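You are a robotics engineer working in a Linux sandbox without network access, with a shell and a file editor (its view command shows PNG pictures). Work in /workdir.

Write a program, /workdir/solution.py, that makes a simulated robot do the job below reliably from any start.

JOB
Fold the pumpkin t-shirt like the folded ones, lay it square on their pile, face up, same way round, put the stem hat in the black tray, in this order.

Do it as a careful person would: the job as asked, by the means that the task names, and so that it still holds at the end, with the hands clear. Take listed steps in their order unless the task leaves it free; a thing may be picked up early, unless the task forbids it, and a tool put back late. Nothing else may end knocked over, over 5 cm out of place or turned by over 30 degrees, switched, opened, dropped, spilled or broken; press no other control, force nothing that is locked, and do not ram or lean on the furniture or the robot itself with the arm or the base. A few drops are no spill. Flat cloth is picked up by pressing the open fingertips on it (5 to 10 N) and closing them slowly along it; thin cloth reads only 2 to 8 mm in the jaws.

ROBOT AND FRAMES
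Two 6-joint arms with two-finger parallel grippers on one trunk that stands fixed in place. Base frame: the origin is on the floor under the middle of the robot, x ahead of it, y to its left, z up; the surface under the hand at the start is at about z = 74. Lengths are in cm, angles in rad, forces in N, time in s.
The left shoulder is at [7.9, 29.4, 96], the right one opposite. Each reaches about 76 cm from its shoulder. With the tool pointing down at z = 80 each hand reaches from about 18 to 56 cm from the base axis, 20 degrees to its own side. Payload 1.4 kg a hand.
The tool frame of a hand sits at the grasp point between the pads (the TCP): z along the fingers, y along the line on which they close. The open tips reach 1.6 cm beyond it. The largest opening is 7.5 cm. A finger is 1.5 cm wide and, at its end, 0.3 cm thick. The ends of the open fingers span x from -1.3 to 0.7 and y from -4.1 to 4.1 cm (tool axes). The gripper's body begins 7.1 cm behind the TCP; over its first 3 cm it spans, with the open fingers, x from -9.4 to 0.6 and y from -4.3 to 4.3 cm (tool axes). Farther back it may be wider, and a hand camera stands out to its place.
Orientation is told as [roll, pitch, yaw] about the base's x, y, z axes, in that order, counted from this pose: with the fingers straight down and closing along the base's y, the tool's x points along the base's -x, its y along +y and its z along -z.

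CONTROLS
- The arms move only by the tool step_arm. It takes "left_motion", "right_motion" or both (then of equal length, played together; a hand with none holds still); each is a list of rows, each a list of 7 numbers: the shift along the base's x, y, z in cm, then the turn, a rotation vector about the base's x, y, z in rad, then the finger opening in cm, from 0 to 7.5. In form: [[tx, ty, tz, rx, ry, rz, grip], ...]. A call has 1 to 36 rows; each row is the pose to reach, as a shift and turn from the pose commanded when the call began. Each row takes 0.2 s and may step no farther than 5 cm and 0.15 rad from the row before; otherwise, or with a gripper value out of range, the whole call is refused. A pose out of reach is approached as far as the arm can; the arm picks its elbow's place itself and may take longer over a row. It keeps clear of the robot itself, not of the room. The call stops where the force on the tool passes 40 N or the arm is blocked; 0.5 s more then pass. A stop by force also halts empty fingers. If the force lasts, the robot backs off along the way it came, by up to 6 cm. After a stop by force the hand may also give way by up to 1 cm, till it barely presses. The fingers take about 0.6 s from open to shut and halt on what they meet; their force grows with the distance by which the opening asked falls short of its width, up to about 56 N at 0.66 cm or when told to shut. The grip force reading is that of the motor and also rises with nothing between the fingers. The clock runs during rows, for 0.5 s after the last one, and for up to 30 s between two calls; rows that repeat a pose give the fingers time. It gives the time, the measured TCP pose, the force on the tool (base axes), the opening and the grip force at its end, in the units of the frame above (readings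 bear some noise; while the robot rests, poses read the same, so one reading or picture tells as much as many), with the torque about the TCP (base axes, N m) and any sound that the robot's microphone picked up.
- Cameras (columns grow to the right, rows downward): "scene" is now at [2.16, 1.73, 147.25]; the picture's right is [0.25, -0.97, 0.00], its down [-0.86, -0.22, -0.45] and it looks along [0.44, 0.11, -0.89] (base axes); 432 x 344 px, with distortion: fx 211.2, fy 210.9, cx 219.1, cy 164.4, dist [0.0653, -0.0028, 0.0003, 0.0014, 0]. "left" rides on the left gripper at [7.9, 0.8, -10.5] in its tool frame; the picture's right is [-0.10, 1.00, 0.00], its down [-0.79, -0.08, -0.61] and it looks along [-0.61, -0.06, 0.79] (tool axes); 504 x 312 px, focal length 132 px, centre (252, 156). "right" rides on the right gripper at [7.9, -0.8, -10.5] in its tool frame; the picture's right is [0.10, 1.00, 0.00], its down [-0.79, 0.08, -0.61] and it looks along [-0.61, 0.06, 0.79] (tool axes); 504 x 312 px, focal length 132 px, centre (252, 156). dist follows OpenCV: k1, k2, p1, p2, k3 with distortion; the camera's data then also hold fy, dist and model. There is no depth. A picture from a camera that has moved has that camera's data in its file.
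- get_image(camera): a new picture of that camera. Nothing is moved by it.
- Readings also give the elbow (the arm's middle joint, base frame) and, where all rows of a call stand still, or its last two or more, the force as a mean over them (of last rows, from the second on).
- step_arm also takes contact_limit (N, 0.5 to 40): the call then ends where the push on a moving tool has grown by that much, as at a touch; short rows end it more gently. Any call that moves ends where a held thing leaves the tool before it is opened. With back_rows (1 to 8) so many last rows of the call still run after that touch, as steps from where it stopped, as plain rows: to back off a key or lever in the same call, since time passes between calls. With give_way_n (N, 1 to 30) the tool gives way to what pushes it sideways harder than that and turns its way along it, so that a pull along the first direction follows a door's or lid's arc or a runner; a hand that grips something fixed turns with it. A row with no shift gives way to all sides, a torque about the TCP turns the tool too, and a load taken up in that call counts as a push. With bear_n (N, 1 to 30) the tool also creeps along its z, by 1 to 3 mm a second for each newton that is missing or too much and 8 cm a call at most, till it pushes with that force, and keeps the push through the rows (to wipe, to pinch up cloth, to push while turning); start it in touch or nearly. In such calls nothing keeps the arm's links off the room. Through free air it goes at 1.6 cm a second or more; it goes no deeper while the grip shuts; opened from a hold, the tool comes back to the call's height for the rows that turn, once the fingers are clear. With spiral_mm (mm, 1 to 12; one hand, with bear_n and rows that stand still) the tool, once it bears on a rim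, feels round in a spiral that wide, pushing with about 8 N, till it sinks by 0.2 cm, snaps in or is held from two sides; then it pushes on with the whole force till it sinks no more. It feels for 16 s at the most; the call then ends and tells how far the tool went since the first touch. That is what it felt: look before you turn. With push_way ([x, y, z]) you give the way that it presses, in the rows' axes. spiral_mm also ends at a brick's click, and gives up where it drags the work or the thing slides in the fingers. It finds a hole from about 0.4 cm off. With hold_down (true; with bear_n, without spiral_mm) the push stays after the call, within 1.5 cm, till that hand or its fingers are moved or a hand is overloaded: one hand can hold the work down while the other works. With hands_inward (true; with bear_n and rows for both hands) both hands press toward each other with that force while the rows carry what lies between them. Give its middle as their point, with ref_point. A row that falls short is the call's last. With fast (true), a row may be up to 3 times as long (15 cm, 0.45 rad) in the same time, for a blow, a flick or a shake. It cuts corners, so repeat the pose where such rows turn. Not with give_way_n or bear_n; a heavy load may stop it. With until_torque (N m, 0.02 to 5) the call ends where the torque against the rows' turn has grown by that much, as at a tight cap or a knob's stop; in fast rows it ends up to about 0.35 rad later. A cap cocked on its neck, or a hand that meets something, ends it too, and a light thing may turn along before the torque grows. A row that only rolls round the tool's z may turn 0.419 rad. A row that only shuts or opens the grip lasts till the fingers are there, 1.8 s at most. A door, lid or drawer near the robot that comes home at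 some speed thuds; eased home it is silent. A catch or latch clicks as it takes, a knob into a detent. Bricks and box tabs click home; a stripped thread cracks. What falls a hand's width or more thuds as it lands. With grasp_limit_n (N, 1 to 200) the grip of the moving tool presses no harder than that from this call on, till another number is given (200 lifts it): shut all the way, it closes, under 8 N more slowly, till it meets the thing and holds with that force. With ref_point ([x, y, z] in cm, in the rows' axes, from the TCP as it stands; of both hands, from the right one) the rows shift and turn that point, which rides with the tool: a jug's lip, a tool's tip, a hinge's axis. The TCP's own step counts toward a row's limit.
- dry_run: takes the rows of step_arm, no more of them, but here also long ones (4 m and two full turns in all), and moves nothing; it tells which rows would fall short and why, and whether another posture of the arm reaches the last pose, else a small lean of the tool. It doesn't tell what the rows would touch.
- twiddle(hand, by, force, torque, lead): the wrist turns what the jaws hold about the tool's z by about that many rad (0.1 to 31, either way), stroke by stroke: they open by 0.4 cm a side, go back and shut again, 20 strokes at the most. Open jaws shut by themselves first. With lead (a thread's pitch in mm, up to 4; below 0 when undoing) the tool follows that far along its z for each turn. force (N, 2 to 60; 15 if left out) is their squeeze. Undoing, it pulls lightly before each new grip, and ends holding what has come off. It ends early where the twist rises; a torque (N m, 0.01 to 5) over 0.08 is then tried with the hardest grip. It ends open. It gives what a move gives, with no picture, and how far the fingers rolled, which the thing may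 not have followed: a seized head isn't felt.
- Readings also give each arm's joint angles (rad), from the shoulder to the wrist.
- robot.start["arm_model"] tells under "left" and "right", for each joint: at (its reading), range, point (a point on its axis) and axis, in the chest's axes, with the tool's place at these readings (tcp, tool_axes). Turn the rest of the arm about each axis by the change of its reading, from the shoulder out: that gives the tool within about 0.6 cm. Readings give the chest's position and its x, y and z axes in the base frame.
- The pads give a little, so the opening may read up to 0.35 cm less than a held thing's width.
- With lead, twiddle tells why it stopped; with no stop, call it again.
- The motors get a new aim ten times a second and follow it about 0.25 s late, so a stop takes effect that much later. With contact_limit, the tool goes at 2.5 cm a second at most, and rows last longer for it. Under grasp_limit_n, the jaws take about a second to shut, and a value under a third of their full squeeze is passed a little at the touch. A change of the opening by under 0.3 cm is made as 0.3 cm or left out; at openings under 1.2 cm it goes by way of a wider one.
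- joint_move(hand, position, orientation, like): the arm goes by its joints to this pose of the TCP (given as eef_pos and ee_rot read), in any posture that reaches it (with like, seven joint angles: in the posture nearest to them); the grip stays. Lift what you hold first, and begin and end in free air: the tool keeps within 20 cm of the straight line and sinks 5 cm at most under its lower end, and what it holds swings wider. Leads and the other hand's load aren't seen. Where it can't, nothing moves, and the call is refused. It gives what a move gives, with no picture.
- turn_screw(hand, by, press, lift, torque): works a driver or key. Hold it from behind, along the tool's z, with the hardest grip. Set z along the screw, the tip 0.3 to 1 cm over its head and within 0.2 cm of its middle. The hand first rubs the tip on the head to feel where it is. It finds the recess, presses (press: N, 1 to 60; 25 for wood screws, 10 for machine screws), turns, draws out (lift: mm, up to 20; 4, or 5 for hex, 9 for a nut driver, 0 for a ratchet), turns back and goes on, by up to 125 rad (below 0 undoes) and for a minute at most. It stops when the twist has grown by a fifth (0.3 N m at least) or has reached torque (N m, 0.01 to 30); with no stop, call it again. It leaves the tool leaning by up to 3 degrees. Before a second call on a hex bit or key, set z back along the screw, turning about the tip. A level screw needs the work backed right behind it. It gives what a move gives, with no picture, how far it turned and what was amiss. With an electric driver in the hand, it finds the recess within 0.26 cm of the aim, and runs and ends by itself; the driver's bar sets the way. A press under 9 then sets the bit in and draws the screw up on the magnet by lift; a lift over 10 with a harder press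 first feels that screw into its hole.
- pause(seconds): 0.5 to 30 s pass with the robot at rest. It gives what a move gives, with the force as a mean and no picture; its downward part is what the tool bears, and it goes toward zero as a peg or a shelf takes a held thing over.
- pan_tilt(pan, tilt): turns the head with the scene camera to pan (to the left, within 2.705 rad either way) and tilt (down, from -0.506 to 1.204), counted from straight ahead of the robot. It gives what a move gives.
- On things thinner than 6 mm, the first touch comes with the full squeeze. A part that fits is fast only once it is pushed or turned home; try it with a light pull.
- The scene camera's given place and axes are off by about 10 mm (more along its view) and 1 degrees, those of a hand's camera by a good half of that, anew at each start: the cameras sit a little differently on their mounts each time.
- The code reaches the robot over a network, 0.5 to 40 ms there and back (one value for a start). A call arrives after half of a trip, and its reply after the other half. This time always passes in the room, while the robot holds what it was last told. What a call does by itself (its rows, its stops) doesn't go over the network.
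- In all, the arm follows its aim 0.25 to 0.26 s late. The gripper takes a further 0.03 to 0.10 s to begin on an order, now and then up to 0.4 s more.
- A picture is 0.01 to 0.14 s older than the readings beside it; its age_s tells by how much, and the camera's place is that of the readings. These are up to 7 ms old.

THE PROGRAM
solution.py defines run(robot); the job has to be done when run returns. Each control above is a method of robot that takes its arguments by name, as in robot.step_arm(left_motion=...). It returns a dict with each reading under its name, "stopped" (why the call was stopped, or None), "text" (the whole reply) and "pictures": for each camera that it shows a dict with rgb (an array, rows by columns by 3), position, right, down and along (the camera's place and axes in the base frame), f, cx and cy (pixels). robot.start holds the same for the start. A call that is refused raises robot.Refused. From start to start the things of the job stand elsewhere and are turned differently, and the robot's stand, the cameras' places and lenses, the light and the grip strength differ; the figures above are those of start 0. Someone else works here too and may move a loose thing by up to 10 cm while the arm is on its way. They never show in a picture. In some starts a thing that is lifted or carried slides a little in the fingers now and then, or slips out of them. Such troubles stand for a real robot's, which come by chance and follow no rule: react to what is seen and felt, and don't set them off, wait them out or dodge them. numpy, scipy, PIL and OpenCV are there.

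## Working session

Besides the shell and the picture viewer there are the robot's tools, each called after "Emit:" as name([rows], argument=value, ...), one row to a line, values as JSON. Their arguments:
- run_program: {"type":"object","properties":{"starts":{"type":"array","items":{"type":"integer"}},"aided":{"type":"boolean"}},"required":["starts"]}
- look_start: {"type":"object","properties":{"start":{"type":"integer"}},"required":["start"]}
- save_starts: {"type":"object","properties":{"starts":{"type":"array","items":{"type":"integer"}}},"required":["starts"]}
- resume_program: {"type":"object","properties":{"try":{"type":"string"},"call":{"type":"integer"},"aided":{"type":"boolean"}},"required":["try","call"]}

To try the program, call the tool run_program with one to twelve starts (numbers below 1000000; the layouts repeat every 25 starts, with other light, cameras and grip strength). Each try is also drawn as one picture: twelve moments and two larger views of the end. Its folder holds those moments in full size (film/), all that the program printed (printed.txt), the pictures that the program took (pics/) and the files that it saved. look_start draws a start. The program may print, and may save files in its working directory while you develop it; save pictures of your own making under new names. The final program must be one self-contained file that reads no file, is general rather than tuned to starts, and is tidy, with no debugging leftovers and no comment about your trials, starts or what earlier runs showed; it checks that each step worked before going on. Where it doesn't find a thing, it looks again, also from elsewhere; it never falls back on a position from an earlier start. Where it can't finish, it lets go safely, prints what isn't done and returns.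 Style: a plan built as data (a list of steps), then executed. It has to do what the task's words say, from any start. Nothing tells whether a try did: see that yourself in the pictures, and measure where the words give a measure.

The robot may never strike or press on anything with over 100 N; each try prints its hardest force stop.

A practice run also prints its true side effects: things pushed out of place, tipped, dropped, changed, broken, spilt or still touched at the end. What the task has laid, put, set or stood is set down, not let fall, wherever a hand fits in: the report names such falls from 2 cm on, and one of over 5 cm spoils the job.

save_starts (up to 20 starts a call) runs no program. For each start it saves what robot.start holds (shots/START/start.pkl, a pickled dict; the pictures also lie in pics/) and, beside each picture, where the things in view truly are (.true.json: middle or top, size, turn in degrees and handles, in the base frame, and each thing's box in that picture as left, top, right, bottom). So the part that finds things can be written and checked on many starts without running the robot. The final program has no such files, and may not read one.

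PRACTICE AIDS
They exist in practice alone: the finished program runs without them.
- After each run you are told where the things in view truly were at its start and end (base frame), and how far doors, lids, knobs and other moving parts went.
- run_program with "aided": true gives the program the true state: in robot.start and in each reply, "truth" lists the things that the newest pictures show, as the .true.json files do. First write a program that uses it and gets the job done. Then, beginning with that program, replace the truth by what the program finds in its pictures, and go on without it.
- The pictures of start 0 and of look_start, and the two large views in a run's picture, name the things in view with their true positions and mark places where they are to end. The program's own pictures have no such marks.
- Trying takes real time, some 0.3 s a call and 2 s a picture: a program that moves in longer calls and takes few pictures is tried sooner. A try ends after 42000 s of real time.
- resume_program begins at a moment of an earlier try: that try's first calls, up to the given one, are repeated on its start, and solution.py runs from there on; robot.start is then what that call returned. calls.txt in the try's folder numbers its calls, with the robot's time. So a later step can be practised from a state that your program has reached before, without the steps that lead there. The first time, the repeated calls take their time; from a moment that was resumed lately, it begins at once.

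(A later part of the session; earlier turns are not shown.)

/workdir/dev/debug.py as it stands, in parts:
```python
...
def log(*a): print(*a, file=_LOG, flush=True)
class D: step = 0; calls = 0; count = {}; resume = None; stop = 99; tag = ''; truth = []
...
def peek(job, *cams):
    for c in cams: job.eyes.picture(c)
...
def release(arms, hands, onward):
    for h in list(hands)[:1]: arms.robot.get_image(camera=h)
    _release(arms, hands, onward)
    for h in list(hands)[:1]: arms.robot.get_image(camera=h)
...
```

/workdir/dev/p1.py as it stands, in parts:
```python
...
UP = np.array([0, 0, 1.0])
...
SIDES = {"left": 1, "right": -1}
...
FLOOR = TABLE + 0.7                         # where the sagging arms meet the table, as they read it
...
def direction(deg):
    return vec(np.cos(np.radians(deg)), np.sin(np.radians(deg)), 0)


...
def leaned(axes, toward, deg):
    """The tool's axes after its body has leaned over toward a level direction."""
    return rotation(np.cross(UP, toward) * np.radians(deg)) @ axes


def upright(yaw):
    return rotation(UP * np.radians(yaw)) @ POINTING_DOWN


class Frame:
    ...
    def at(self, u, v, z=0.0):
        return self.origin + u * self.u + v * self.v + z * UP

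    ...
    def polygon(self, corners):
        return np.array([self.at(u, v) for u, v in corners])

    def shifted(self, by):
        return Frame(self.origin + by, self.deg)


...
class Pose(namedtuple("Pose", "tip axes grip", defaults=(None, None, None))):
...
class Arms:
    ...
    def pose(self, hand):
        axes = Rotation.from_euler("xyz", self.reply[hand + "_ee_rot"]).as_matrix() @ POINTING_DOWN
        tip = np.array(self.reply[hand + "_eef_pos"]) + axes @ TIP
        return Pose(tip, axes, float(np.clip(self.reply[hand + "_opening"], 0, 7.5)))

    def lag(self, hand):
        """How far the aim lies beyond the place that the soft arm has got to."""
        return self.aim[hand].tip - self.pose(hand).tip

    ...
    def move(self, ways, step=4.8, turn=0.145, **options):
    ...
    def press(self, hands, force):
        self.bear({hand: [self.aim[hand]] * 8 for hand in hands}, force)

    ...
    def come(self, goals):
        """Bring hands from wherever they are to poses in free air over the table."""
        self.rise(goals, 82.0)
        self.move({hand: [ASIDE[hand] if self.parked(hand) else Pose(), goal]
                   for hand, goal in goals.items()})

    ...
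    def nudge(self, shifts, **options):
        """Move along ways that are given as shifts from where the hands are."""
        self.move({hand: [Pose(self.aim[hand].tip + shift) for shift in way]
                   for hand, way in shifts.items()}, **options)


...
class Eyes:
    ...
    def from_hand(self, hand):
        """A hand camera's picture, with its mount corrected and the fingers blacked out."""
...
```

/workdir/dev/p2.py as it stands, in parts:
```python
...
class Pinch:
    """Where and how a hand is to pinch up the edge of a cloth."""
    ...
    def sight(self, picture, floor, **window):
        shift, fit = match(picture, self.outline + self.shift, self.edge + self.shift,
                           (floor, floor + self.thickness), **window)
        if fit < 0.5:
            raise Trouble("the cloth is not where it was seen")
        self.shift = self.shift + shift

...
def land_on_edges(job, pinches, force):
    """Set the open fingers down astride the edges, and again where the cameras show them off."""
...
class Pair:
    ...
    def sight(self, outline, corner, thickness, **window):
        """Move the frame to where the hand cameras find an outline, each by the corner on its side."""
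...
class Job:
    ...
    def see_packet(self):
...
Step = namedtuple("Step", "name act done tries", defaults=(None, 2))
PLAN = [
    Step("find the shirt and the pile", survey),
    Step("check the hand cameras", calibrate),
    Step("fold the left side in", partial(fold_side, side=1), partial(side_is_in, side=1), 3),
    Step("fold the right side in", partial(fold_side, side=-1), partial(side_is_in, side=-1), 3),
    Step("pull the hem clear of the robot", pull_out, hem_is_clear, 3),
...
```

```bash
cd /workdir/dev; cat debug.py; echo ------; cat var.py; echo -----; cat mk.sh; echo ----; cat sv.py; echo ----; cat z.py; echo ---; cat mv.py; ls ../runs | tail -30; nproc
```

```text
# ================= development only =================
import os, re, pickle, glob
_m = re.search(r'(\d+)_start(\d+)', os.getcwd())
RUN, START = (int(_m[1]), int(_m[2])) if _m else (0, int(os.environ.get('START', 0)))
_LOG = open('log.txt', 'w')
np.set_printoptions(precision=2, suppress=True, linewidth=200)
def log(*a): print(*a, file=_LOG, flush=True)
class D: step = 0; calls = 0; count = {}; resume = None; stop = 99; tag = ''; truth = []
def _caller():
    import sys
    f = sys._getframe(2); names = []
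    while f:
        if f.f_code.co_name not in ('move', 'play', 'bear', 'call', 'settle', 'nudge', '<dictcomp>', '<listcomp>', '<genexpr>', 'picture', 'from_hand'): names.append(f.f_code.co_name)
        f = f.f_back
    return names[0]
class Proxy:
    def __init__(s, robot): s._r = robot; s.start = robot.start; s.Refused = robot.Refused; s.last = robot.start
    def __getattr__(s, name):
        def call(**kw):
            D.calls += 1
            r = getattr(s._r, name)(**kw)
            if name == 'step_arm':
                s.last = r; out = f"{D.calls} [{r['time_s']:.0f}] {_caller()}"
                for h in SIDES:
                    if h + '_motion' in kw:
                        R = Rotation.from_euler('xyz', r[h + '_ee_rot']).as_matrix() @ POINTING_DOWN
                        out += f" {h[0]}{np.round(r[h + '_eef_pos'] + R @ TIP, 1)}{np.degrees(r[h + '_ee_rot']).round().astype(int)} F{np.round(r[h + '_force']).astype(int)} o{r[h + '_opening']}/{r[h + '_finger_force']:.0f}"
                log(re.sub(r'\[ +', '[', re.sub(' +', ' ', out)), ('STOP ' + str(r['stopped'])[:100]) if r['stopped'] else '')
                for line in r['text'].split('\n'):
                    if not re.match(r'(time_s|left_|right_|chest|head|stopped|stops so|(left|right) joints allow)', line): log('  !!', line[:160])
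            if name == 'get_image':
                cam = kw['camera']; key = f"{D.step}{cam[0]}"; D.count[key] = D.count.get(key, -1) + 1
                data = (r['pictures'][cam], {k: v for k, v in r.items() if k != 'pictures'}, {k: v for k, v in s.last.items() if k != 'pictures'})
                for n in [f"{key}{D.count[key]}"] + [f"S{D.step}"] * (cam == 'scene'): pickle.dump(data, open(f'p_{n}.pkl', 'wb'))
                D.truth = r.get('truth') or []
                T = [t for t in D.truth if t['name'] == ('stem hat' if D.step == len(PLAN) - 1 else 'pumpkin t-shirt')]
                log(f"{D.calls} pic {key}{D.count[key]}", *(([T[0]['own_corners'], T[0]['neck'], T[0]['top_z']] if 'neck' in T[0] else [T[0]['centre'], T[0]['tilt']]) if T else []))
            return r
        return call
def _logged(name, show):
    f = globals()[name]
    def g(*a, **k):
        r = f(*a, **k); log('  >', name, show(r, a)); return r
    globals()[name] = g
_logged('match', lambda r, a: f"{r[0][:2]} q{r[1]:.2f} at {(a[2] + r[0])[:2]}")
_logged('mount_error', lambda r, a: r); _logged('find_hat', lambda r, a: r); _logged('take_edge', lambda r, a: np.array([r.gap, r.offset])); _logged('find_tray', lambda r, a: r and r.origin[:2])
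def _plain(v):
    if isinstance(v, (Frame, Patch)): return ('@', type(v).__name__, _plain(vars(v)))
    if isinstance(v, Pose): return ('@', 'Pose', v._asdict())
    return {k: _plain(x) for k, x in v.items()} if isinstance(v, dict) else v
def _rich(v):
    if isinstance(v, tuple) and v and isinstance(v[0], str) and v[0] == '@':
        if v[1] == 'Pose': return Pose(**v[2])
        o = object.__new__(globals()[v[1]]); vars(o).update(_rich(v[2])); return o
    return {k: _rich(x) for k, x in v.items()} if isinstance(v, dict) else v
def peek(job, *cams):
    for c in cams: job.eyes.picture(c)
_carry_out = carry_out
def carry_out(job, step):
    D.step = PLAN.index(step)
    if D.step > D.stop: return True
    if D.resume:
        if D.step < D.resume[1]: return True
        st = _rich(pickle.load(open(f'/workdir/runs/{D.resume[0]:03d}_start{START}/state{D.step}.pkl', 'rb'))); D.resume = None
        job.arms.aim = st.pop('aim'); job.eyes.mount = st.pop('mount'); job.eyes.gains = st.pop('gains'); job.eyes.head = st.pop('head'); D.calls = st.pop('calls'); vars(job).update(st)
    st = {k: v for k, v in vars(job).items() if k not in ('arms', 'eyes')}
    pickle.dump(_plain(dict(st, aim=job.arms.aim, mount=job.eyes.mount, gains=job.eyes.gains, head=job.eyes.head, calls=D.calls)), open(f'state{D.step}.pkl', 'wb'))
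    log(f"== {D.step} {step.name} (call {D.calls}) bias {job.bias[:2]}")
    ok = _carry_out(job, step)
    c = job.cloth
    if c is not None: log('  > after:', ok, 'shirt', job.shirt.origin[:2], round(job.shirt.deg, 1), *(('box', c.frame.origin[:2], c.frame.deg, np.array([c.length, c.width, c.fill])) if c.frame else ('out', np.array(job.outermost(1)), np.array(job.outermost(-1)))))
    return ok
_print = print
def print(*a, **k):
    if 'file' not in k: log('  PRINT', *a)
    _print(*a, **k)
_run = run
def run(robot):
    _run(Proxy(robot))
    if D.stop < 99: robot.pan_tilt(pan=2.6, tilt=-.4)
_release = release
def release(arms, hands, onward):
    for h in list(hands)[:1]: arms.robot.get_image(camera=h)
    _release(arms, hands, onward)
    for h in list(hands)[:1]: arms.robot.get_image(camera=h)
_check_hold = check_hold
def check_hold(arms, hands):
    for h in hands if len(hands) > 1 else (): arms.robot.get_image(camera=h)
    _check_hold(arms, hands)
------
_k = START % 25
HEM_SCOOP = (15, 0)[_k % 2]
BITE_DEPTH = (2.6, 3.3)[_k // 2 % 2]
if _k % 3 == 0: GRASP = dict(grasp_limit_n=45)
-----
#!/bin/bash
cd /workdir/dev
if [ "$1" = final ]; then cat p1.py p2.py > ../solution.py; else cat p1.py p2.py debug.py var.py > ../solution.py; fi
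python3 -c "import ast;ast.parse(open('/workdir/solution.py').read())"; wc -l ../solution.py
----
# sv.py cols run/names/starts : cropped top views round the shirt (names like S5)
from view import *
ims=[]
for spec in sys.argv[2:]:
  run,names,starts=spec.split('/')
  if '-' in starts: a,b=starts.split('-'); starts=','.join(map(str,range(int(a),int(b)+1)))
  for name in names.split(','):
    for s in starts.split(','):
        try: p,r,_=load(f'{run}_{s}',name)
        except Exception as e: continue
        T=[t for t in r.get('truth',[]) if t['name']=='pumpkin t-shirt']; c=T[0]['centre'] if T else [40,10,74]
        long=T and T[0]['lies_open']>.38; hx=23 if long else 14; hy=(25 if T[0]['lies_open']>.7 else 14) if T else 14
        x=(int(c[0]-hx),int(c[0]+hx)); y=(int(c[1]-hy),int(c[1]+hy)); k=float(os.environ.get('K',6.2))
        im=top(p,z=max(74.3,c[2]+.5),s=k,x=x,y=y,grid=False)
        for t in T:
            for q in t['own_corners']+[t['neck']]: cv2.circle(im,(int((y[1]-q[1])*k),int((x[1]-q[0])*k)),2,(255,0,0),-1)
        im=cv2.convertScaleAbs(im,alpha=1.2); cv2.putText(im,f'{s}/{name}',(2,12),0,.45,(0,255,255),1); ims.append(im)
cols=int(sys.argv[1]); rows=[tile(ims[i:i+cols],cols) for i in range(0,len(ims),cols)]; w=max(r.shape[1] for r in rows)
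cv2.imwrite('/workdir/v/o.png',np.vstack([cv2.copyMakeBorder(r,0,0,0,w-r.shape[1],0) for r in rows]))
----
# z.py cols run/start/name,name .. : close-ups round the finger tips
from view import *
import re
ims=[]; K=float(os.environ.get('K',3))
for spec in sys.argv[2:]:
    run,starts,names=spec.split('/')
    for s in starts.split(','):
      for n in names.split(','):
        try:
            if '-' in n:
                key,i=n.split('-'); L=open(glob.glob(f'/workdir/runs/{int(run):03d}_start{s}/log.txt')[0]).read(); n=re.findall(rf'pic ({key}\d+)',L)[-int(i)]
            im=load(f'{run}_{s}',n)[0]['rgb'][112:192,202:302,::-1]
        except Exception: continue
        im=cv2.resize(im,None,fx=K,fy=K,interpolation=cv2.INTER_CUBIC); im=(255*(im/255.)**.75).astype('u1')
        cv2.putText(im,f'{s}/{n}',(4,14),0,.5,(0,255,255),1); ims.append(im)
cv2.imwrite('/workdir/v/o.png',tile(ims,int(sys.argv[1])))
---
# mv.py cols run/name[:t|:z] ...
from view import *
ims=[]
for n in sys.argv[2:]:
    run,n=n.split('/')
    for m in n.split(','):
        name,*o=m.split(':')
        try: p,r,_=load(run,name)
        except Exception as e: print('missing',run,name); continue
        if o and o[0]=='t':
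            im=top(p,z=float(o[1]) if len(o)>1 else 74.3,s=5.4,x=(14,72))
            for t in r.get('truth',[]):
                if t['name']=='pumpkin t-shirt':
                    for c in t['own_corners']+[t['neck']]: cv2.circle(im,(int((52-c[1])*5.4),int((72-c[0])*5.4)),2,(255,0,0),-1)
        elif o and o[0]=='z': im=cv2.resize(p['rgb'][60:216,126:378,::-1],None,fx=2,fy=2,interpolation=cv2.INTER_CUBIC)
        else: im=np.ascontiguousarray(p['rgb'][:,:,::-1])
        im=cv2.convertScaleAbs(im,alpha=1.2)
        cv2.putText(im,run+'/'+name,(20,im.shape[0]-8),0,.5,(0,255,255),1); ims.append(im)
cv2.imwrite('/workdir/v/o.png',tile(ims,int(sys.argv[1])) if ims else np.zeros((20,20,3),'u1'))
015_start7
015_start9
016_start0
017_start0
018_start0
019_start0
020_start50
020_start51
020_start52
020_start53
020_start54
020_start55
020_start56
020_start57
020_start58
020_start59
020_start60
020_start61
021_start75
021_start76
021_start77
021_start78
021_start79
021_start80
021_start81
021_start82
021_start83
021_start84
021_start85
021_start86
2
```

```bash
cd /workdir/dev; K=5 python3 sv.py 12 21/S3,S6,S7,S9/75-86
```

```text
(no output)
```

View /workdir/v/o.png

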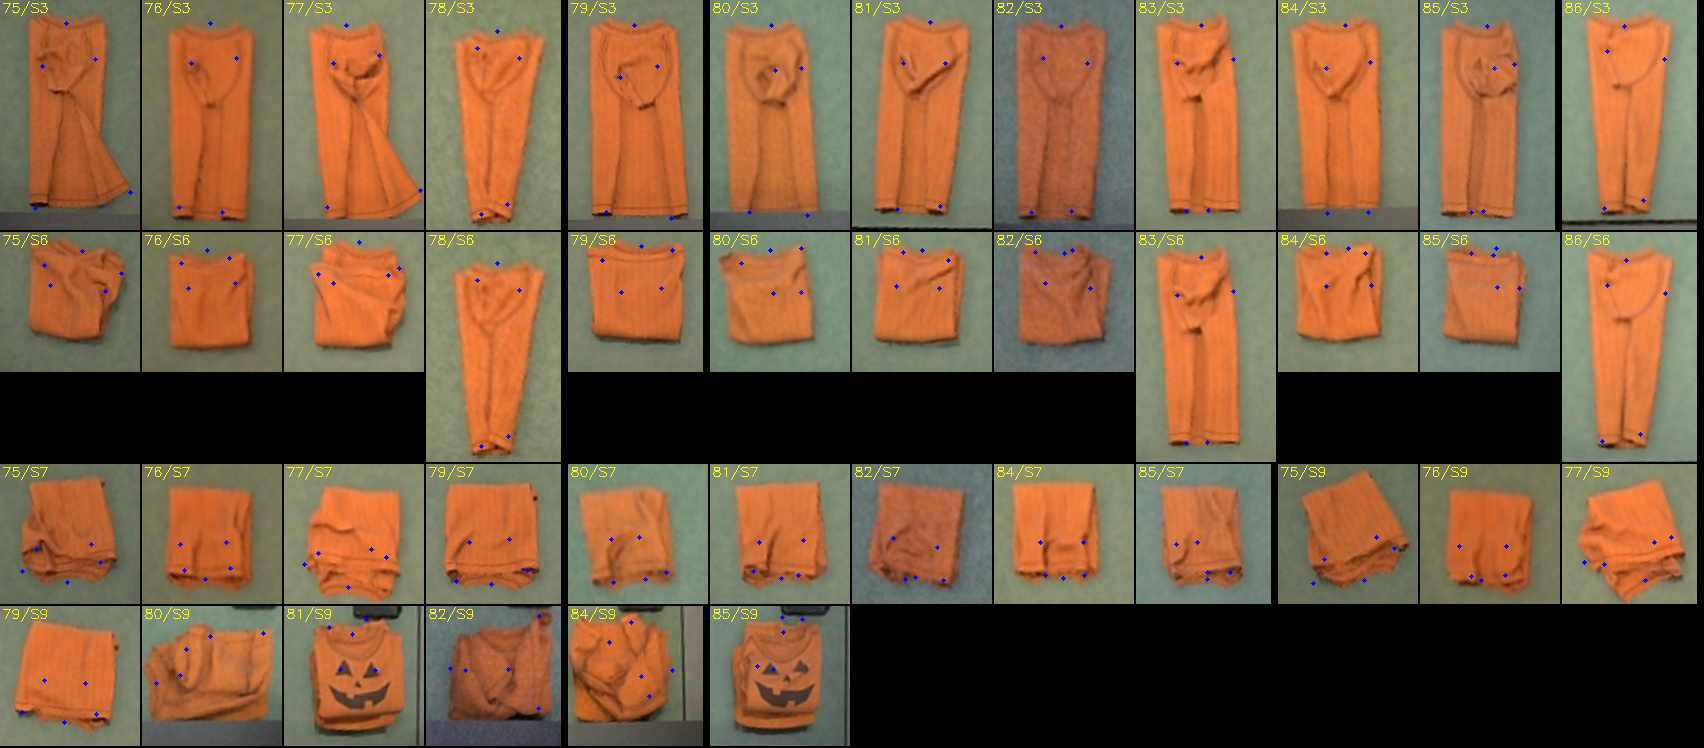

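View /workdir/start0/pics/000_scene.png

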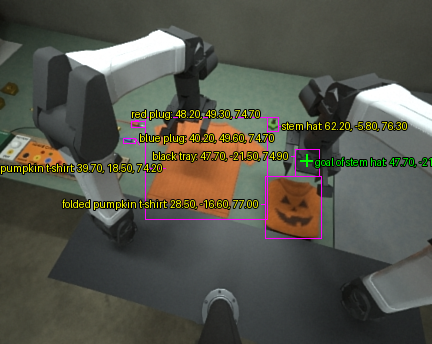

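```bash
cd /workdir/dev; python3 a1.py 21; cat a1.py; K=9 python3 sv.py 6 20/S7,S9/50-61; python3 -c "import mujoco" 
```

```text
75 w[20.6 15.1 16.1] hem v[-11.4   7.8] tipL[31.1 -5.6] tipR[30.2  5.1] top77.4 |l o0.2 in0.5 d[ 1.4 24.7  3.7] n1 |l o0.23 in-0.1 d[ 1.4 21.4  2.3] n1
76 w[16.  17.  17.8] hem v[-3.   5.6] tipL[31.7 -5.4] tipR[30.6  3.7] top76.9 |l o0.22 in0.6 d[ 2.5 23.5  4.1] n1 |l o0.22 in-0.0 d[ 1.2 22.1  3.1] n1
77 w[20.4 15.5 15.7] hem v[-10.1   8.8] tipL[31.6 -5.7] tipR[31.2  3.5] top79.0 |l o0.24 in1.2 d[ 1.7 23.9  3.9] n1 |l o0.2 in1.3 d[ 1.8 19.7  3.1] n3
78 w[ 9.9 14.7 18.7] hem v[0.9 6.3] tipL[32.6 -3.9] tipR[35.3  4.2] top77.8 |l o0.25 in0.7 d[ 2.7 23.1  3.9] n1 |r o0.15 in2.7 d[ 4.6 25.3  2.7] n2
79 w[19.5 18.6 18.3] hem v[-6.  7.] tipL[30.1 -4.3] tipR[28.3  3.2] top76.8 |l o0.26 in1.8 d[ 1.4 20.4  3.7] n1 |r o0.26 in1.5 d[-0.9 18.6  3.9] n1
80 w[18.  17.6 16.8] hem v[-5.2  6.2] tipL[29.5 -5.6] tipR[29.4 -0.4] top77.9 |l o0.27 in1.6 d[ 1.3 21.9  3.7] n1 |l o0.15 in0.6 d[ 1.  20.5  3.5] n1
81 w[15.6 16.9 17.8] hem v[-5.6  2.9] tipL[30.6 -3.8] tipR[29.7  4.5] top77.4 |l o0.24 in1.2 d[ 2.1 20.5  4.1] n2 |l o0.19 in0.1 d[ 2.6 23.3  2.7] n3
82 w[15.8 17.1 18.3] hem v[-3.2  4.8] tipL[31.3 -5.5] tipR[31.8  3.3] top76.7 |l o0.26 in0.2 d[ 2.1 23.7  3.9] n1 |l o0.25 in0.2 d[ 1.8 22.   3.4] n1
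83 w[14.8 15.4 15.1] hem v[1.7 6.1] tipL[31.2 -5.8] tipR[31.3  5.3] top78.5 |l o0.23 in1.0 d[ 1.1 23.4  3.9] n1 |l o0.26 in1.4 d[ 0.7 20.6  3.2] n2
84 w[16.  17.1 18.3] hem v[-3.   5.2] tipL[30.9 -4.6] tipR[30.   4.3] top77.3 |l o0.31 in1.6 d[ 0.8 21.3  3.6] n1 |l o0.2 in1.7 d[ 1.1 21.3  3.7] n1
85 w[15.1 15.6 15.9] hem v[-1.1  1. ] tipL[31.1 -5.9] tipR[30.2 -1.8] top80.1 |l o0.22 in1.1 d[ 1.  22.7  3.9] n1 |l o0.17 in1.8 d[ 0.3 20.   3.3] n2
86 w[11.4 14.6 17.2] hem v[-0.5  7.4] tipL[31.1 -7.3] tipR[33.8  3.8] top76.9 |l o0.28 in1.3 d[ 1.8 25.2  3.9] n1 |r o0.14 in2.4 d[ 3.1 22.5  3.7] n2
# a1.py run starts : side folds
import sys,re,glob
exec(open('p1.py').read())
from view import load
np.set_printoptions(precision=1,suppress=True,linewidth=200)
run=int(sys.argv[1])
def sh(r): return [t for t in r['truth'] if t['name']=='pumpkin t-shirt'][0]
for d in sorted(glob.glob(f'/workdir/runs/{run:03d}_*')):
    s=d.split('start')[1]; L=open(d+'/log.txt').read()
    try: t0=sh(load(f'{run}_{s}','S0')[1]); p,r,_=load(f'{run}_{s}','S3')
    except Exception as e: continue
    t=sh(r); hem=np.mean(t0['own_corners'][:2],0); S0=Frame(hem,heading(np.array(t0['neck'])-hem))
    patch=nearest(cloth_patches(p,.5),t['centre']); F,share=fit_outline(p,patch,shirt_outline((1,-1)),S0)
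    u,v=F.local(patch.points); w=[np.ptp(v[abs(u-k)<1]) for k in (4,20,34)]
    T=Frame(np.array(t['neck'])-38.5*F.u,F.deg); c=np.array(T.local(t['own_corners'])).T
    out=f"{s} w{np.array(w)} hem v{c[:2,1]} tipL{c[2]} tipR{c[3]} top{t['top_z']}"
    for k in (2,3):
        sec=L.split(f'== {k} ')[1].split('== ')[0]
        P=re.findall(r'pinch_up (.)\[(.*?)\]\[(.*?)\].* o(\S+)/',sec); W=re.findall(r'swing .\[(.*?)\]',sec)
        a=np.array(P[-1][1].split(),float); b=np.array(W[-1].split(),float); S=S0
        if k==3:
            t2=sh(load(f'{run}_{s}','S2')[1]); tipv=S0.local(t2['own_corners'][3])[1]
        else: tipv=23
        out+=f" |{P[-1][0]} o{P[-1][3]} in{abs(tipv)-abs(S0.local(a)[1]):.1f} d{np.array([(b-a)@S.u,abs((b-a)@S.v),(b-a)[2]])} n{sec.count('press')}"
    print(out)
```

View /workdir/v/o.png

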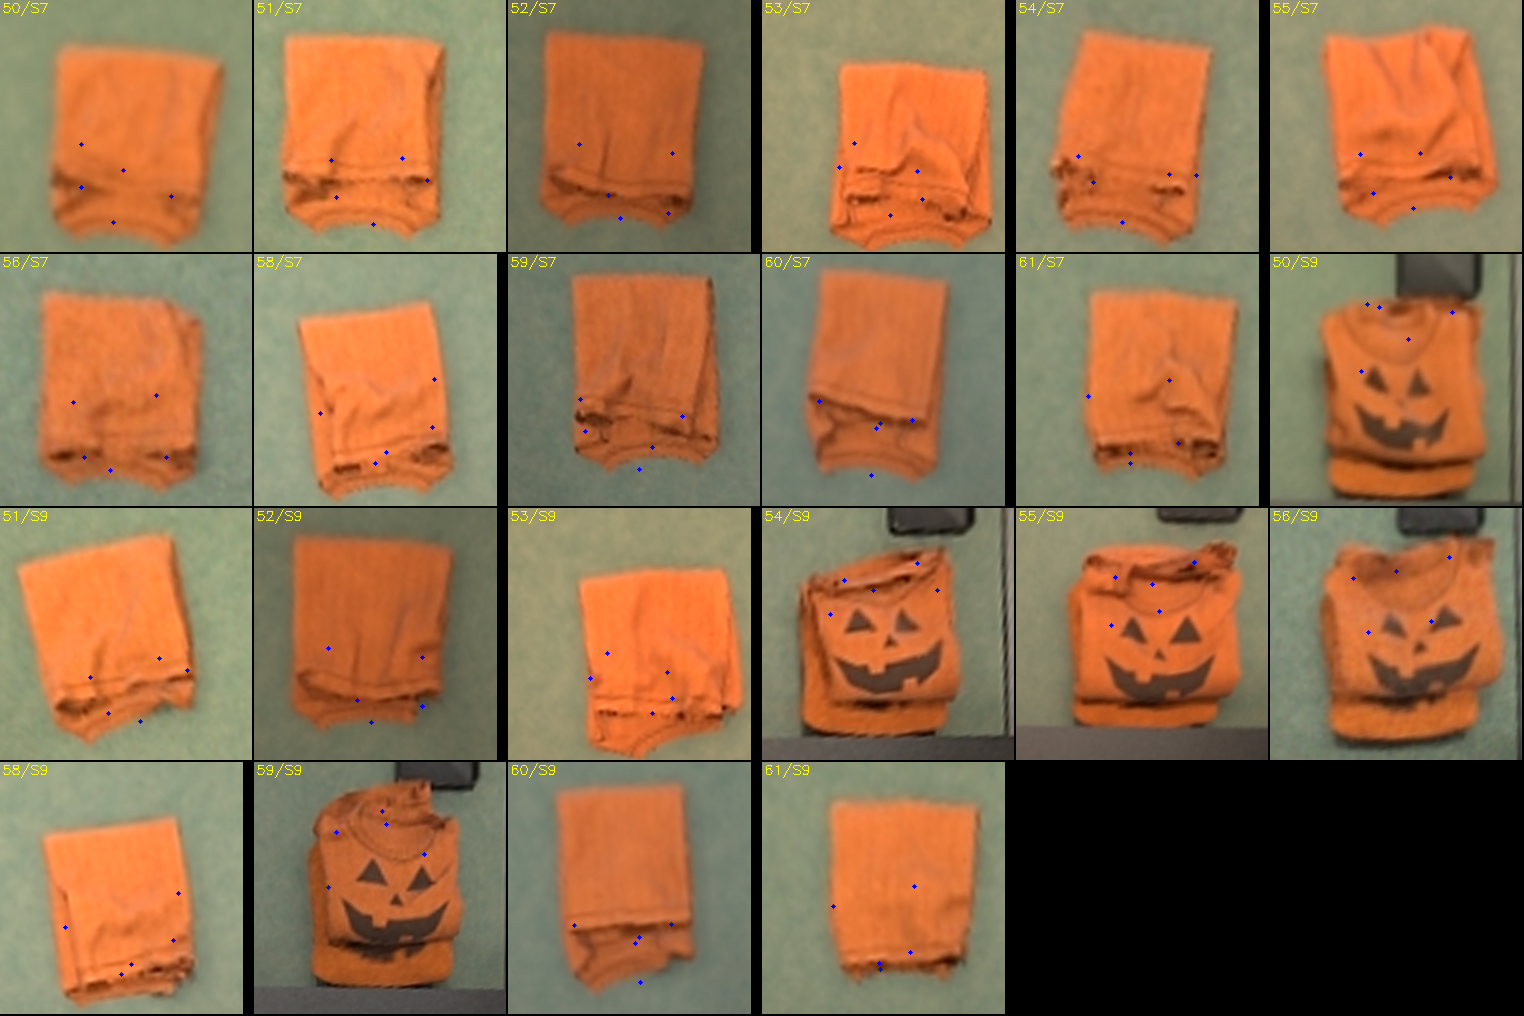

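```bash
cd /workdir/dev; for s in 76 81 84; do echo "--- $s"; sed -n '/^== 9/,/^== 10/p' ../runs/021_start$s/log.txt | grep -v '!!' | cut -c1-210 | head -34; done
```

```text
--- 76
== 9 lay the shirt on the pile (call 106) bias [1.35 0.9 ]
107 [134] park l[24.2 49.9 96.8][0 -16 45] F[-1 -1 -1] o4.0/0 r[23.8 -44.4 96.8][-3 -15 -29] F[0 0 -1] o3.97/0 
108 pic 9s0 [[34.7, 27.5, 74.9], [35.1, 18.3, 75.9], [39.9, 28.4, 74.6], [40.3, 19.2, 75.6]] [33.0, 23.3, 74.2] 78.3
109 [140] come l[33.8 30.4 83.2][19 -27 -100] F[1 1 0] o5.5/0 r[33.1 17.5 83.3][-18 -28 96] F[-1 -2 1] o5.57/0 
110 pic 9l0 [[34.7, 27.5, 74.9], [35.1, 18.3, 75.9], [39.9, 28.4, 74.6], [40.3, 19.2, 75.6]] [33.0, 23.3, 74.2] 78.3
  > match [0.3 0.1] q0.97 at [33.16 30.16]
111 pic 9r0 [[34.7, 27.5, 74.9], [35.1, 18.3, 75.9], [39.9, 28.4, 74.6], [40.3, 19.2, 75.6]] [33.0, 23.3, 74.2] 78.3
  > match [ 0.6 -1. ] q0.97 at [33.02 16.61]
112 [141] settle l[34.2 30.2 78.5][19 -27 -101] F[1 1 1] o5.5/0 r[33.7 17.1 78.8][-19 -28 97] F[-1 -1 1] o5.57/0 
113 pic 9l1 [[34.7, 27.5, 74.9], [35.1, 18.3, 75.9], [39.9, 28.4, 74.6], [40.3, 19.2, 75.6]] [33.0, 23.3, 74.2] 78.3
  > match [-0.1 -0.1] q0.93 at [33.06 30.06]
114 pic 9r1 [[34.7, 27.5, 74.9], [35.1, 18.3, 75.9], [39.9, 28.4, 74.6], [40.3, 19.2, 75.6]] [33.0, 23.3, 74.2] 78.3
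  > match [ 0.3 -0.1] q0.93 at [33.32 16.51]
115 [142] settle l[33.7 29.9 76.4][19 -27 -101] F[-1 0 1] o3.58/0 r[34.2 16.5 76.5][-19 -28 96] F[-1 0 1] o3.58/0 
116 [144] press l[33.7 29.9 74.8][19 -27 -101] F[-2 2 8] o3.58/0 r[34.3 16.7 74.7][-19 -28 97] F[-1 -2 6] o3.58/0 
117 pic 9l2 [[34.6, 27.4, 75.0], [35.1, 18.4, 75.5], [39.9, 28.4, 74.5], [40.2, 19.2, 75.6]] [33.0, 23.3, 74.2] 78.2
  > match [-0.1 -0.3] q0.91 at [32.96 29.76]
118 pic 9r2 [[34.6, 27.4, 75.0], [35.1, 18.4, 75.5], [39.9, 28.4, 74.5], [40.2, 19.2, 75.6]] [33.0, 23.3, 74.2] 78.2
  > match [0.1 0.1] q0.91 at [33.42 16.61]
119 [146] pinch_up l[33.4 29.9 74.8][26 -27 -103] F[0 0 1] o1.44/0 r[34.9 17.4 74.5][-29 -28 102] F[0 -1 2] o1.28/0 STOP stopped in row 6 (left hand): the force on the tool passed its limit at 40 N (the reading
  PRINT Trouble in 'lay the shirt on the pile': stopped in row 6 (left hand): the force on the tool passed its limit at 40 N (the readings are from after the stop); the commanded pose is now the measured one
120 [147] let_go l[33.1 29.9 75.5][25 -27 -103] F[0 0 -2] o0.0/37 r[34.7 17.1 75.3][-29 -27 102] F[2 1 -1] o0.32/53 
121 [148] let_go l[33.1 29.8 75.6][25 -27 -103] F[0 1 0] o4.96/0 r[34.9 17.1 75.4][-29 -27 102] F[1 0 0] o5.02/0 
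122 [149] rise l[33.2 30. 87.4][25 -27 -103] F[0 0 -1] o4.96/0 r[35. 17.2 87.1][-28 -27 102] F[0 0 -2] o5.02/0 
123 [155] park l[24.1 49.7 97.7][0 -17 44] F[1 1 0] o3.97/0 r[23.9 -45. 97.9][-3 -16 -29] F[-1 1 -2] o3.84/0 
124 pic 9s1 [[33.9, 26.4, 74.8], [34.9, 18.9, 75.8], [39.9, 28.4, 74.5], [40.3, 19.2, 75.7]] [33.0, 23.3, 74.2] 78.2
125 [160] come l[34. 30.2 82.9][19 -28 -101] F[0 1 -1] o5.47/0 r[33.2 17.3 83. ][-18 -28 96] F[0 -2 0] o5.44/0 
126 pic 9l3 [[33.9, 26.4, 74.8], [34.9, 18.9, 75.8], [39.9, 28.4, 74.5], [40.3, 19.2, 75.7]] [33.0, 23.3, 74.2] 78.2
  > match [0.3 0.1] q0.97 at [33.16 30.16]
127 pic 9r3 [[33.9, 26.4, 74.8], [34.9, 18.9, 75.8], [39.9, 28.4, 74.5], [40.3, 19.2, 75.7]] [33.0, 23.3, 74.2] 78.2
  > match [ 0.7 -0.9] q0.97 at [33.12 16.71]
128 [161] settle l[33.9 30. 78.3][19 -27 -101] F[0 1 1] o5.47/0 r[33.8 17.1 78.7][-18 -28 96] F[0 0 1] o5.44/0 
129 pic 9l4 [[33.9, 26.4, 74.8], [34.9, 18.9, 75.8], [39.9, 28.4, 74.5], [40.3, 19.2, 75.7]] [33.0, 23.3, 74.2] 78.2
  > match [-0.1 -0.1] q0.93 at [33.06 30.06]
--- 81
== 9 lay the shirt on the pile (call 126) bias [-0.35  0.6 ]
127 [161] park l[23.7 49.7 97.1][0 -17 46] F[0 0 0] o4.08/0 r[24.1 -45.1 97.2][-2 -14 -30] F[0 1 -1] o4.03/0 
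128 pic 9s0 [[33.5, 24.4, 75.7], [32.8, 15.3, 74.6], [39.2, 23.1, 74.6], [39.7, 14.4, 75.6]] [32.1, 18.7, 74.2] 77.7
129 [167] come l[31.2 25.1 82.9][16 -29 -92] F[1 1 1] o5.62/0 r[32.5 11.8 83. ][-15 -27 102] F[0 -1 0] o5.33/0 
130 pic 9l0 [[33.5, 24.4, 75.7], [32.8, 15.3, 74.6], [39.2, 23.1, 74.6], [39.7, 14.4, 75.6]] [32.1, 18.7, 74.2] 77.7
  > match [ 1.8 -1.4] q0.98 at [32.24 23.63]
131 pic 9r0 [[33.5, 24.4, 75.7], [32.8, 15.3, 74.6], [39.2, 23.1, 74.6], [39.7, 14.4, 75.6]] [32.1, 18.7, 74.2] 77.7
  > match [0.4 1.8] q0.96 at [31.95 14.13]
132 [168] settle l[33.4 24.9 78.3][16 -29 -92] F[-1 1 2] o5.62/0 r[33. 13. 78.1][-15 -27 102] F[-1 -2 0] o5.33/0 
133 pic 9l1 [[33.5, 24.4, 75.7], [32.8, 15.3, 74.6], [39.2, 23.1, 74.6], [39.7, 14.4, 75.6]] [32.1, 18.7, 74.2] 77.7
  > match [-0.2 -0.1] q0.94 at [32.04 23.53]
134 pic 9r1 [[33.5, 24.4, 75.7], [32.8, 15.3, 74.6], [39.2, 23.1, 74.6], [39.7, 14.4, 75.6]] [32.1, 18.7, 74.2] 77.7
  > match [-0.1  0.3] q0.89 at [31.85 14.43]
135 [169] settle l[33.3 24.9 76.7][16 -29 -92] F[0 1 1] o4.32/0 r[33.2 13.6 77.1][-16 -28 102] F[-1 1 0] o4.32/0 
136 [171] press l[33.7 24.9 75. ][16 -29 -92] F[-2 2 11] o4.32/0 r[33.2 13.6 75.7][-16 -28 103] F[-1 -2 6] o4.32/0 
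137 pic 9l2 [[33.6, 24.5, 75.5], [32.8, 15.3, 74.6], [39.2, 23.1, 74.5], [39.7, 14.4, 75.6]] [32.1, 18.7, 74.2] 77.5
  > match [ 0.  -0.3] q0.98 at [32.04 23.23]
138 pic 9r2 [[33.6, 24.5, 75.5], [32.8, 15.3, 74.6], [39.2, 23.1, 74.5], [39.7, 14.4, 75.6]] [32.1, 18.7, 74.2] 77.5
  > match [ 0.1 -0.5] q0.87 at [31.95 13.93]
139 [172] nudge l[33. 25. 76.8][16 -29 -92] F[-1 1 0] o4.32/0 
140 [174] press l[33.1 25. 75. ][16 -29 -92] F[-3 3 9] o4.32/0 
141 pic 9l3 [[33.3, 24.3, 75.5], [32.8, 15.3, 74.6], [39.2, 23.1, 74.5], [39.7, 14.4, 75.6]] [32.1, 18.6, 74.2] 77.4
  > match [-0.2 -0.1] q0.93 at [31.84 23.13]
142 [176] nudge l[32.9 25. 76.9][16 -29 -92] F[0 0 1] o4.32/0 
143 [178] press l[32.9 25. 75. ][16 -29 -92] F[-2 2 10] o4.32/0 
144 pic 9l4 [[33.3, 24.3, 75.5], [32.8, 15.3, 74.6], [39.2, 23.1, 74.5], [39.7, 14.4, 75.6]] [32.1, 18.6, 74.2] 77.4
  > match [0. 0.] q0.92 at [31.84 23.13]
145 [180] pinch_up l[32.6 24.9 75.2][25 -29 -96] F[0 1 2] o1.25/2 r[33.9 14.2 75.7][-28 -26 108] F[0 2 0] o1.32/1 STOP stopped in row 8 (left hand): the force on the tool passed its limit at 41 N (the readings 
  PRINT Trouble in 'lay the shirt on the pile': stopped in row 8 (left hand): the force on the tool passed its limit at 41 N (the readings are from after the stop); the commanded pose is now the measured one
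146 [181] let_go l[32.6 25. 75.9][25 -29 -96] F[0 0 0] o0.46/50 r[34.1 14.4 76.1][-29 -27 108] F[1 1 0] o0.46/50 
147 [183] let_go l[32.6 25.1 75.9][25 -29 -96] F[0 0 -1] o5.04/0 r[34.8 14.5 76.5][-30 -27 108] F[1 1 0] o5.02/0 
148 [184] rise l[32.1 25.2 87.4][24 -29 -95] F[-1 0 -2] o5.04/0 r[34. 13.4 87.2][-27 -25 107] F[1 1 0] o5.04/0 
149 [190] park l[24. 49.8 97.4][-1 -16 45] F[0 0 -1] o4.03/0 r[24. -44.9 97.6][-2 -15 -29] F[0 0 -1] o4.03/0 
150 pic 9s1 [[32.0, 23.6, 76.4], [32.8, 15.7, 74.5], [38.1, 23.3, 74.6], [39.5, 14.7, 75.6]] [31.9, 18.7, 74.2] 77.5
--- 84
== 9 lay the shirt on the pile (call 114) bias [-0.5  -1.15]
115 [143] park l[24.3 49.9 97. ][0 -16 45] F[0 0 -1] o4.0/0 r[24. -44.8 97.4][-3 -15 -29] F[-1 0 0] o3.89/0 
116 pic 9s0 [[33.7, 25.8, 75.3], [33.7, 17.9, 75.5], [40.2, 26.8, 74.8], [40.2, 18.1, 75.5]] [33.1, 22.1, 74.2] 77.9
117 [149] come l[33.7 29.2 83.1][18 -28 -98] F[1 0 -1] o5.51/0 r[33.3 16.4 83.2][-18 -28 99] F[-1 -1 0] o5.58/0 
118 pic 9l0 [[33.7, 25.8, 75.3], [33.7, 17.9, 75.5], [40.2, 26.8, 74.8], [40.2, 18.1, 75.5]] [33.1, 22.1, 74.2] 77.9
  > match [ 0.1 -0.5] q0.97 at [32.67 28.33]
119 pic 9r0 [[33.7, 25.8, 75.3], [33.7, 17.9, 75.5], [40.2, 26.8, 74.8], [40.2, 18.1, 75.5]] [33.1, 22.1, 74.2] 77.9
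  > match [-0.1  0.4] q0.97 at [32.47 16.77]
120 [150] settle l[33.5 28.3 78.4][19 -28 -99] F[0 1 0] o5.51/0 r[33.5 16.9 78.6][-18 -28 99] F[0 0 0] o5.58/0 
121 pic 9l1 [[33.7, 25.8, 75.3], [33.7, 17.9, 75.5], [40.2, 26.8, 74.8], [40.2, 18.1, 75.5]] [33.1, 22.1, 74.2] 77.9
  > match [0.1 0.1] q0.93 at [32.77 28.43]
122 pic 9r1 [[33.7, 25.8, 75.3], [33.7, 17.9, 75.5], [40.2, 26.8, 74.8], [40.2, 18.1, 75.5]] [33.1, 22.1, 74.2] 77.9
  > match [-0.1 -0.1] q0.91 at [32.37 16.67]
123 [151] settle l[33.5 28.3 76.6][19 -28 -99] F[0 0 1] o3.6/0 r[33.1 16.8 76.6][-19 -28 99] F[0 0 1] o3.58/0 
124 [153] press l[33.6 28.4 74.5][19 -28 -99] F[-2 2 10] o3.6/0 r[33.2 16.9 75.1][-19 -29 99] F[-1 -2 6] o3.58/0 
125 pic 9l2 [[33.7, 25.8, 75.2], [33.5, 18.1, 75.3], [40.2, 26.8, 74.7], [40.1, 18.1, 75.5]] [33.1, 22.1, 74.2] 77.6
  > match [ 0.  -0.4] q0.89 at [32.77 28.03]
126 pic 9r2 [[33.7, 25.8, 75.2], [33.5, 18.1, 75.3], [40.2, 26.8, 74.7], [40.1, 18.1, 75.5]] [33.1, 22.1, 74.2] 77.6
  > match [ 0.2 -0.3] q0.90 at [32.57 16.37]
127 [156] pinch_up l[36.3 28.4 73.9][36 -24 -107] F[-2 -1 6] o0.16/50 r[35.4 18.3 75. ][-37 -28 107] F[-2 -1 5] o0.45/10 
128 [157] nudge l[35.3 28.2 75. ][33 -25 -106] F[0 1 -1] o0.16/50 r[35.3 17.1 75.7][-35 -25 106] F[1 2 -1] o0.38/6 
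129 [159] pinch_up l[35.5 28.2 75.2][34 -25 -106] F[-3 2 4] o5.45/0 r[35.9 17. 76.2][-36 -25 106] F[1 1 0] o5.44/0 
130 [160] settle l[33.9 28. 78. ][16 -29 -98] F[1 1 -2] o5.47/0 r[32.6 15.5 76.4][-15 -27 98] F[0 0 -1] o5.45/0 
131 pic 9l3 [[35.0, 25.6, 75.6], [34.4, 18.6, 75.3], [41.6, 27.0, 74.9], [41.3, 18.2, 75.5]] [34.3, 22.5, 74.2] 77.7
  > match [1.2 0.5] q0.93 at [33.97 28.53]
132 pic 9r3 [[35.0, 25.6, 75.6], [34.4, 18.6, 75.3], [41.6, 27.0, 74.9], [41.3, 18.2, 75.5]] [34.3, 22.5, 74.2] 77.7
  > match [1.3 0.4] q0.91 at [33.87 16.77]
133 [161] settle l[35.5 28.5 77.1][16 -28 -98] F[-1 0 0] o4.37/0 r[35.5 17.3 78.5][-16 -28 98] F[-1 -1 1] o4.36/0 
134 [163] press l[35.5 28.5 74.6][16 -28 -98] F[0 0 1] o4.37/0 r[35.6 17.5 76.3][-17 -29 98] F[0 0 1] o4.36/0 
135 pic 9l4 [[35.0, 25.6, 75.6], [34.4, 18.6, 75.3], [41.6, 27.0, 74.9], [41.3, 18.2, 75.5]] [34.3, 22.5, 74.2] 77.6
  > match [ 0.5 -0.2] q0.90 at [34.47 28.33]
136 pic 9r4 [[35.0, 25.6, 75.6], [34.4, 18.6, 75.3], [41.6, 27.0, 74.9], [41.3, 18.2, 75.5]] [34.3, 22.5, 74.2] 77.6
  > match [ 0.3 -0.9] q0.95 at [34.17 15.87]
137 [164] nudge r[35.2 15.5 77.6][-16 -28 98] F[0 1 0] o4.36/0 
```

```bash
cd /workdir/dev
cat > var.py <<'E'
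D.resume = (21, 9); D.stop = 9
def bite_trial(job, hand, v, lean, tilt, depth, margin, force, sweep, scoop=None):
    arms = job.arms; side = SIDES[hand]
    job.see_packet()
    packet = job.cloth.frame.shifted(job.bias)
    frame = packet.shifted(-packet.u * (job.cloth.length / 2 + 0.3)); width = job.cloth.width + 0.6
    outline = frame.polygon([(0, width / 2), (20, width / 2), (20, -width / 2), (0, -width / 2)])
    edge = frame.at(0, side * v)
    axes = leaned(upright(frame.deg - 90 * side), direction(frame.deg + 90 * side), lean)
    p = Pinch(edge, frame.u, axes, outline, depth=depth, margin=margin, thickness=1.0, scoop=30)
    p.tilt = lambda o: tilt
    log('-- trial', hand, v, lean, tilt, depth, margin, force, sweep, scoop)
    arms.come({hand: p.pose(8, 5.5)})
    p.sight(job.eyes.from_hand(hand), FLOOR, size=7, search=5.5)
    land_on_edges(job, {hand: p}, force)
    arms.press([hand], force)
    start = arms.aim[hand]; n = 7
    try:
        for i in range(1, n + 1):
            here = arms.aim[hand]
            o = start.grip * (1 - i / n)
            t = 0 if scoop is None else min(scoop, np.degrees(np.arcsin(min(1, start.grip * np.sin(np.radians(tilt)) / max(o, .1))))) - tilt
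            goal = Pose(here.tip + frame.u * sweep * start.grip / n / 2, leaned(start.axes, -frame.u, t), o)
            arms.move({hand: [goal] * 2}, turn=.07, bear_n=force, push_way=[0, 0, -1])
            peek(job, hand)
        arms.nudge({hand: [(3 - arms.lag(hand)[2]) * UP + 0.5 * frame.u] * 2}); peek(job, hand)
        arms.nudge({hand: [4 * UP + 1.5 * frame.u] * 2}); peek(job, hand)
        arms.nudge({hand: [-5 * UP - 3 * frame.u] * 2})
    except Trouble as e: log('  TROUBLE', e); peek(job, hand)
    release(arms, [hand], -frame.u)
def experiment(job):
    bite_trial(job, 'right', 6, 5, 9, 3.3, 1.2, 8, 1)
    bite_trial(job, 'left', 6, 29, 9, 3.3, 1.2, 8, 1)
    job.see_packet()
PLAN[9] = Step('experiment', experiment, None, 1)
E
./mk.sh; grep '^== 9' ../runs/021_start{76,79,81,84}/log.txt
```

```text
1253 ../solution.py
../runs/021_start76/log.txt:== 9 lay the shirt on the pile (call 106) bias [1.35 0.9 ]
../runs/021_start79/log.txt:== 9 lay the shirt on the pile (call 116) bias [ 0.35 -1.  ]
../runs/021_start81/log.txt:== 9 lay the shirt on the pile (call 126) bias [-0.35  0.6 ]
../runs/021_start84/log.txt:== 9 lay the shirt on the pile (call 114) bias [-0.5  -1.15]
```

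Emit:
resume_program(try="021_start76", call=106, aided=true)

```text
start 76: the program ran to its end; ended at 188 s after 55 calls; force stops 0; side effects: none; picture: runs/022_start76/film.png
truly, at the start (base frame, cm): pumpkin t-shirt middle [41.1, 25.0, 74.2], its own corners (two of the hem, then the upper outer ends) [[20.3, 10.3, 74.2], [20.8, 40.4, 74.3], [51.5, 47.9, 74.3], [50.8, 1.8, 74.3]], the middle of its top edge [59.1, 24.7, 74.2], 100% lying open; stem hat middle [57.7, 2.3, 76.3], turned -64.0 degrees; tray top [47.7, -16.5, 74.4], turned -90.0 degrees; folded pumpkin t-shirt middle [28.0, -11.1, 77.0], turned -90.0 degrees; folded pumpkin t-shirt middle [28.6, -11.7, 75.0], turned -93.0 degrees; black tray middle [47.7, -16.5, 74.9], turned -90.0 degrees; blue plug middle [40.2, 54.6, 74.7], turned 90.0 degrees; red plug middle [48.2, 54.3, 74.7], turned 90.0 degrees
truly, at the end (base frame, cm): pumpkin t-shirt middle [43.8, 22.9, 75.2], its own corners (two of the hem, then the upper outer ends) [[35.4, 26.7, 75.7], [35.6, 19.5, 75.5], [41.0, 28.2, 74.5], [41.4, 19.1, 75.7]], the middle of its top edge [34.5, 23.5, 74.2], 26% lying open; stem hat middle [57.7, 2.3, 76.3], turned -64.0 degrees; tray top [47.7, -16.5, 74.4], turned -90.0 degrees; folded pumpkin t-shirt middle [28.0, -11.1, 77.0], turned -90.0 degrees; folded pumpkin t-shirt middle [28.6, -11.7, 75.0], turned -93.0 degrees; red tie bar middle [55.7, -58.8, 75.2], turned 0.0 degrees
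```

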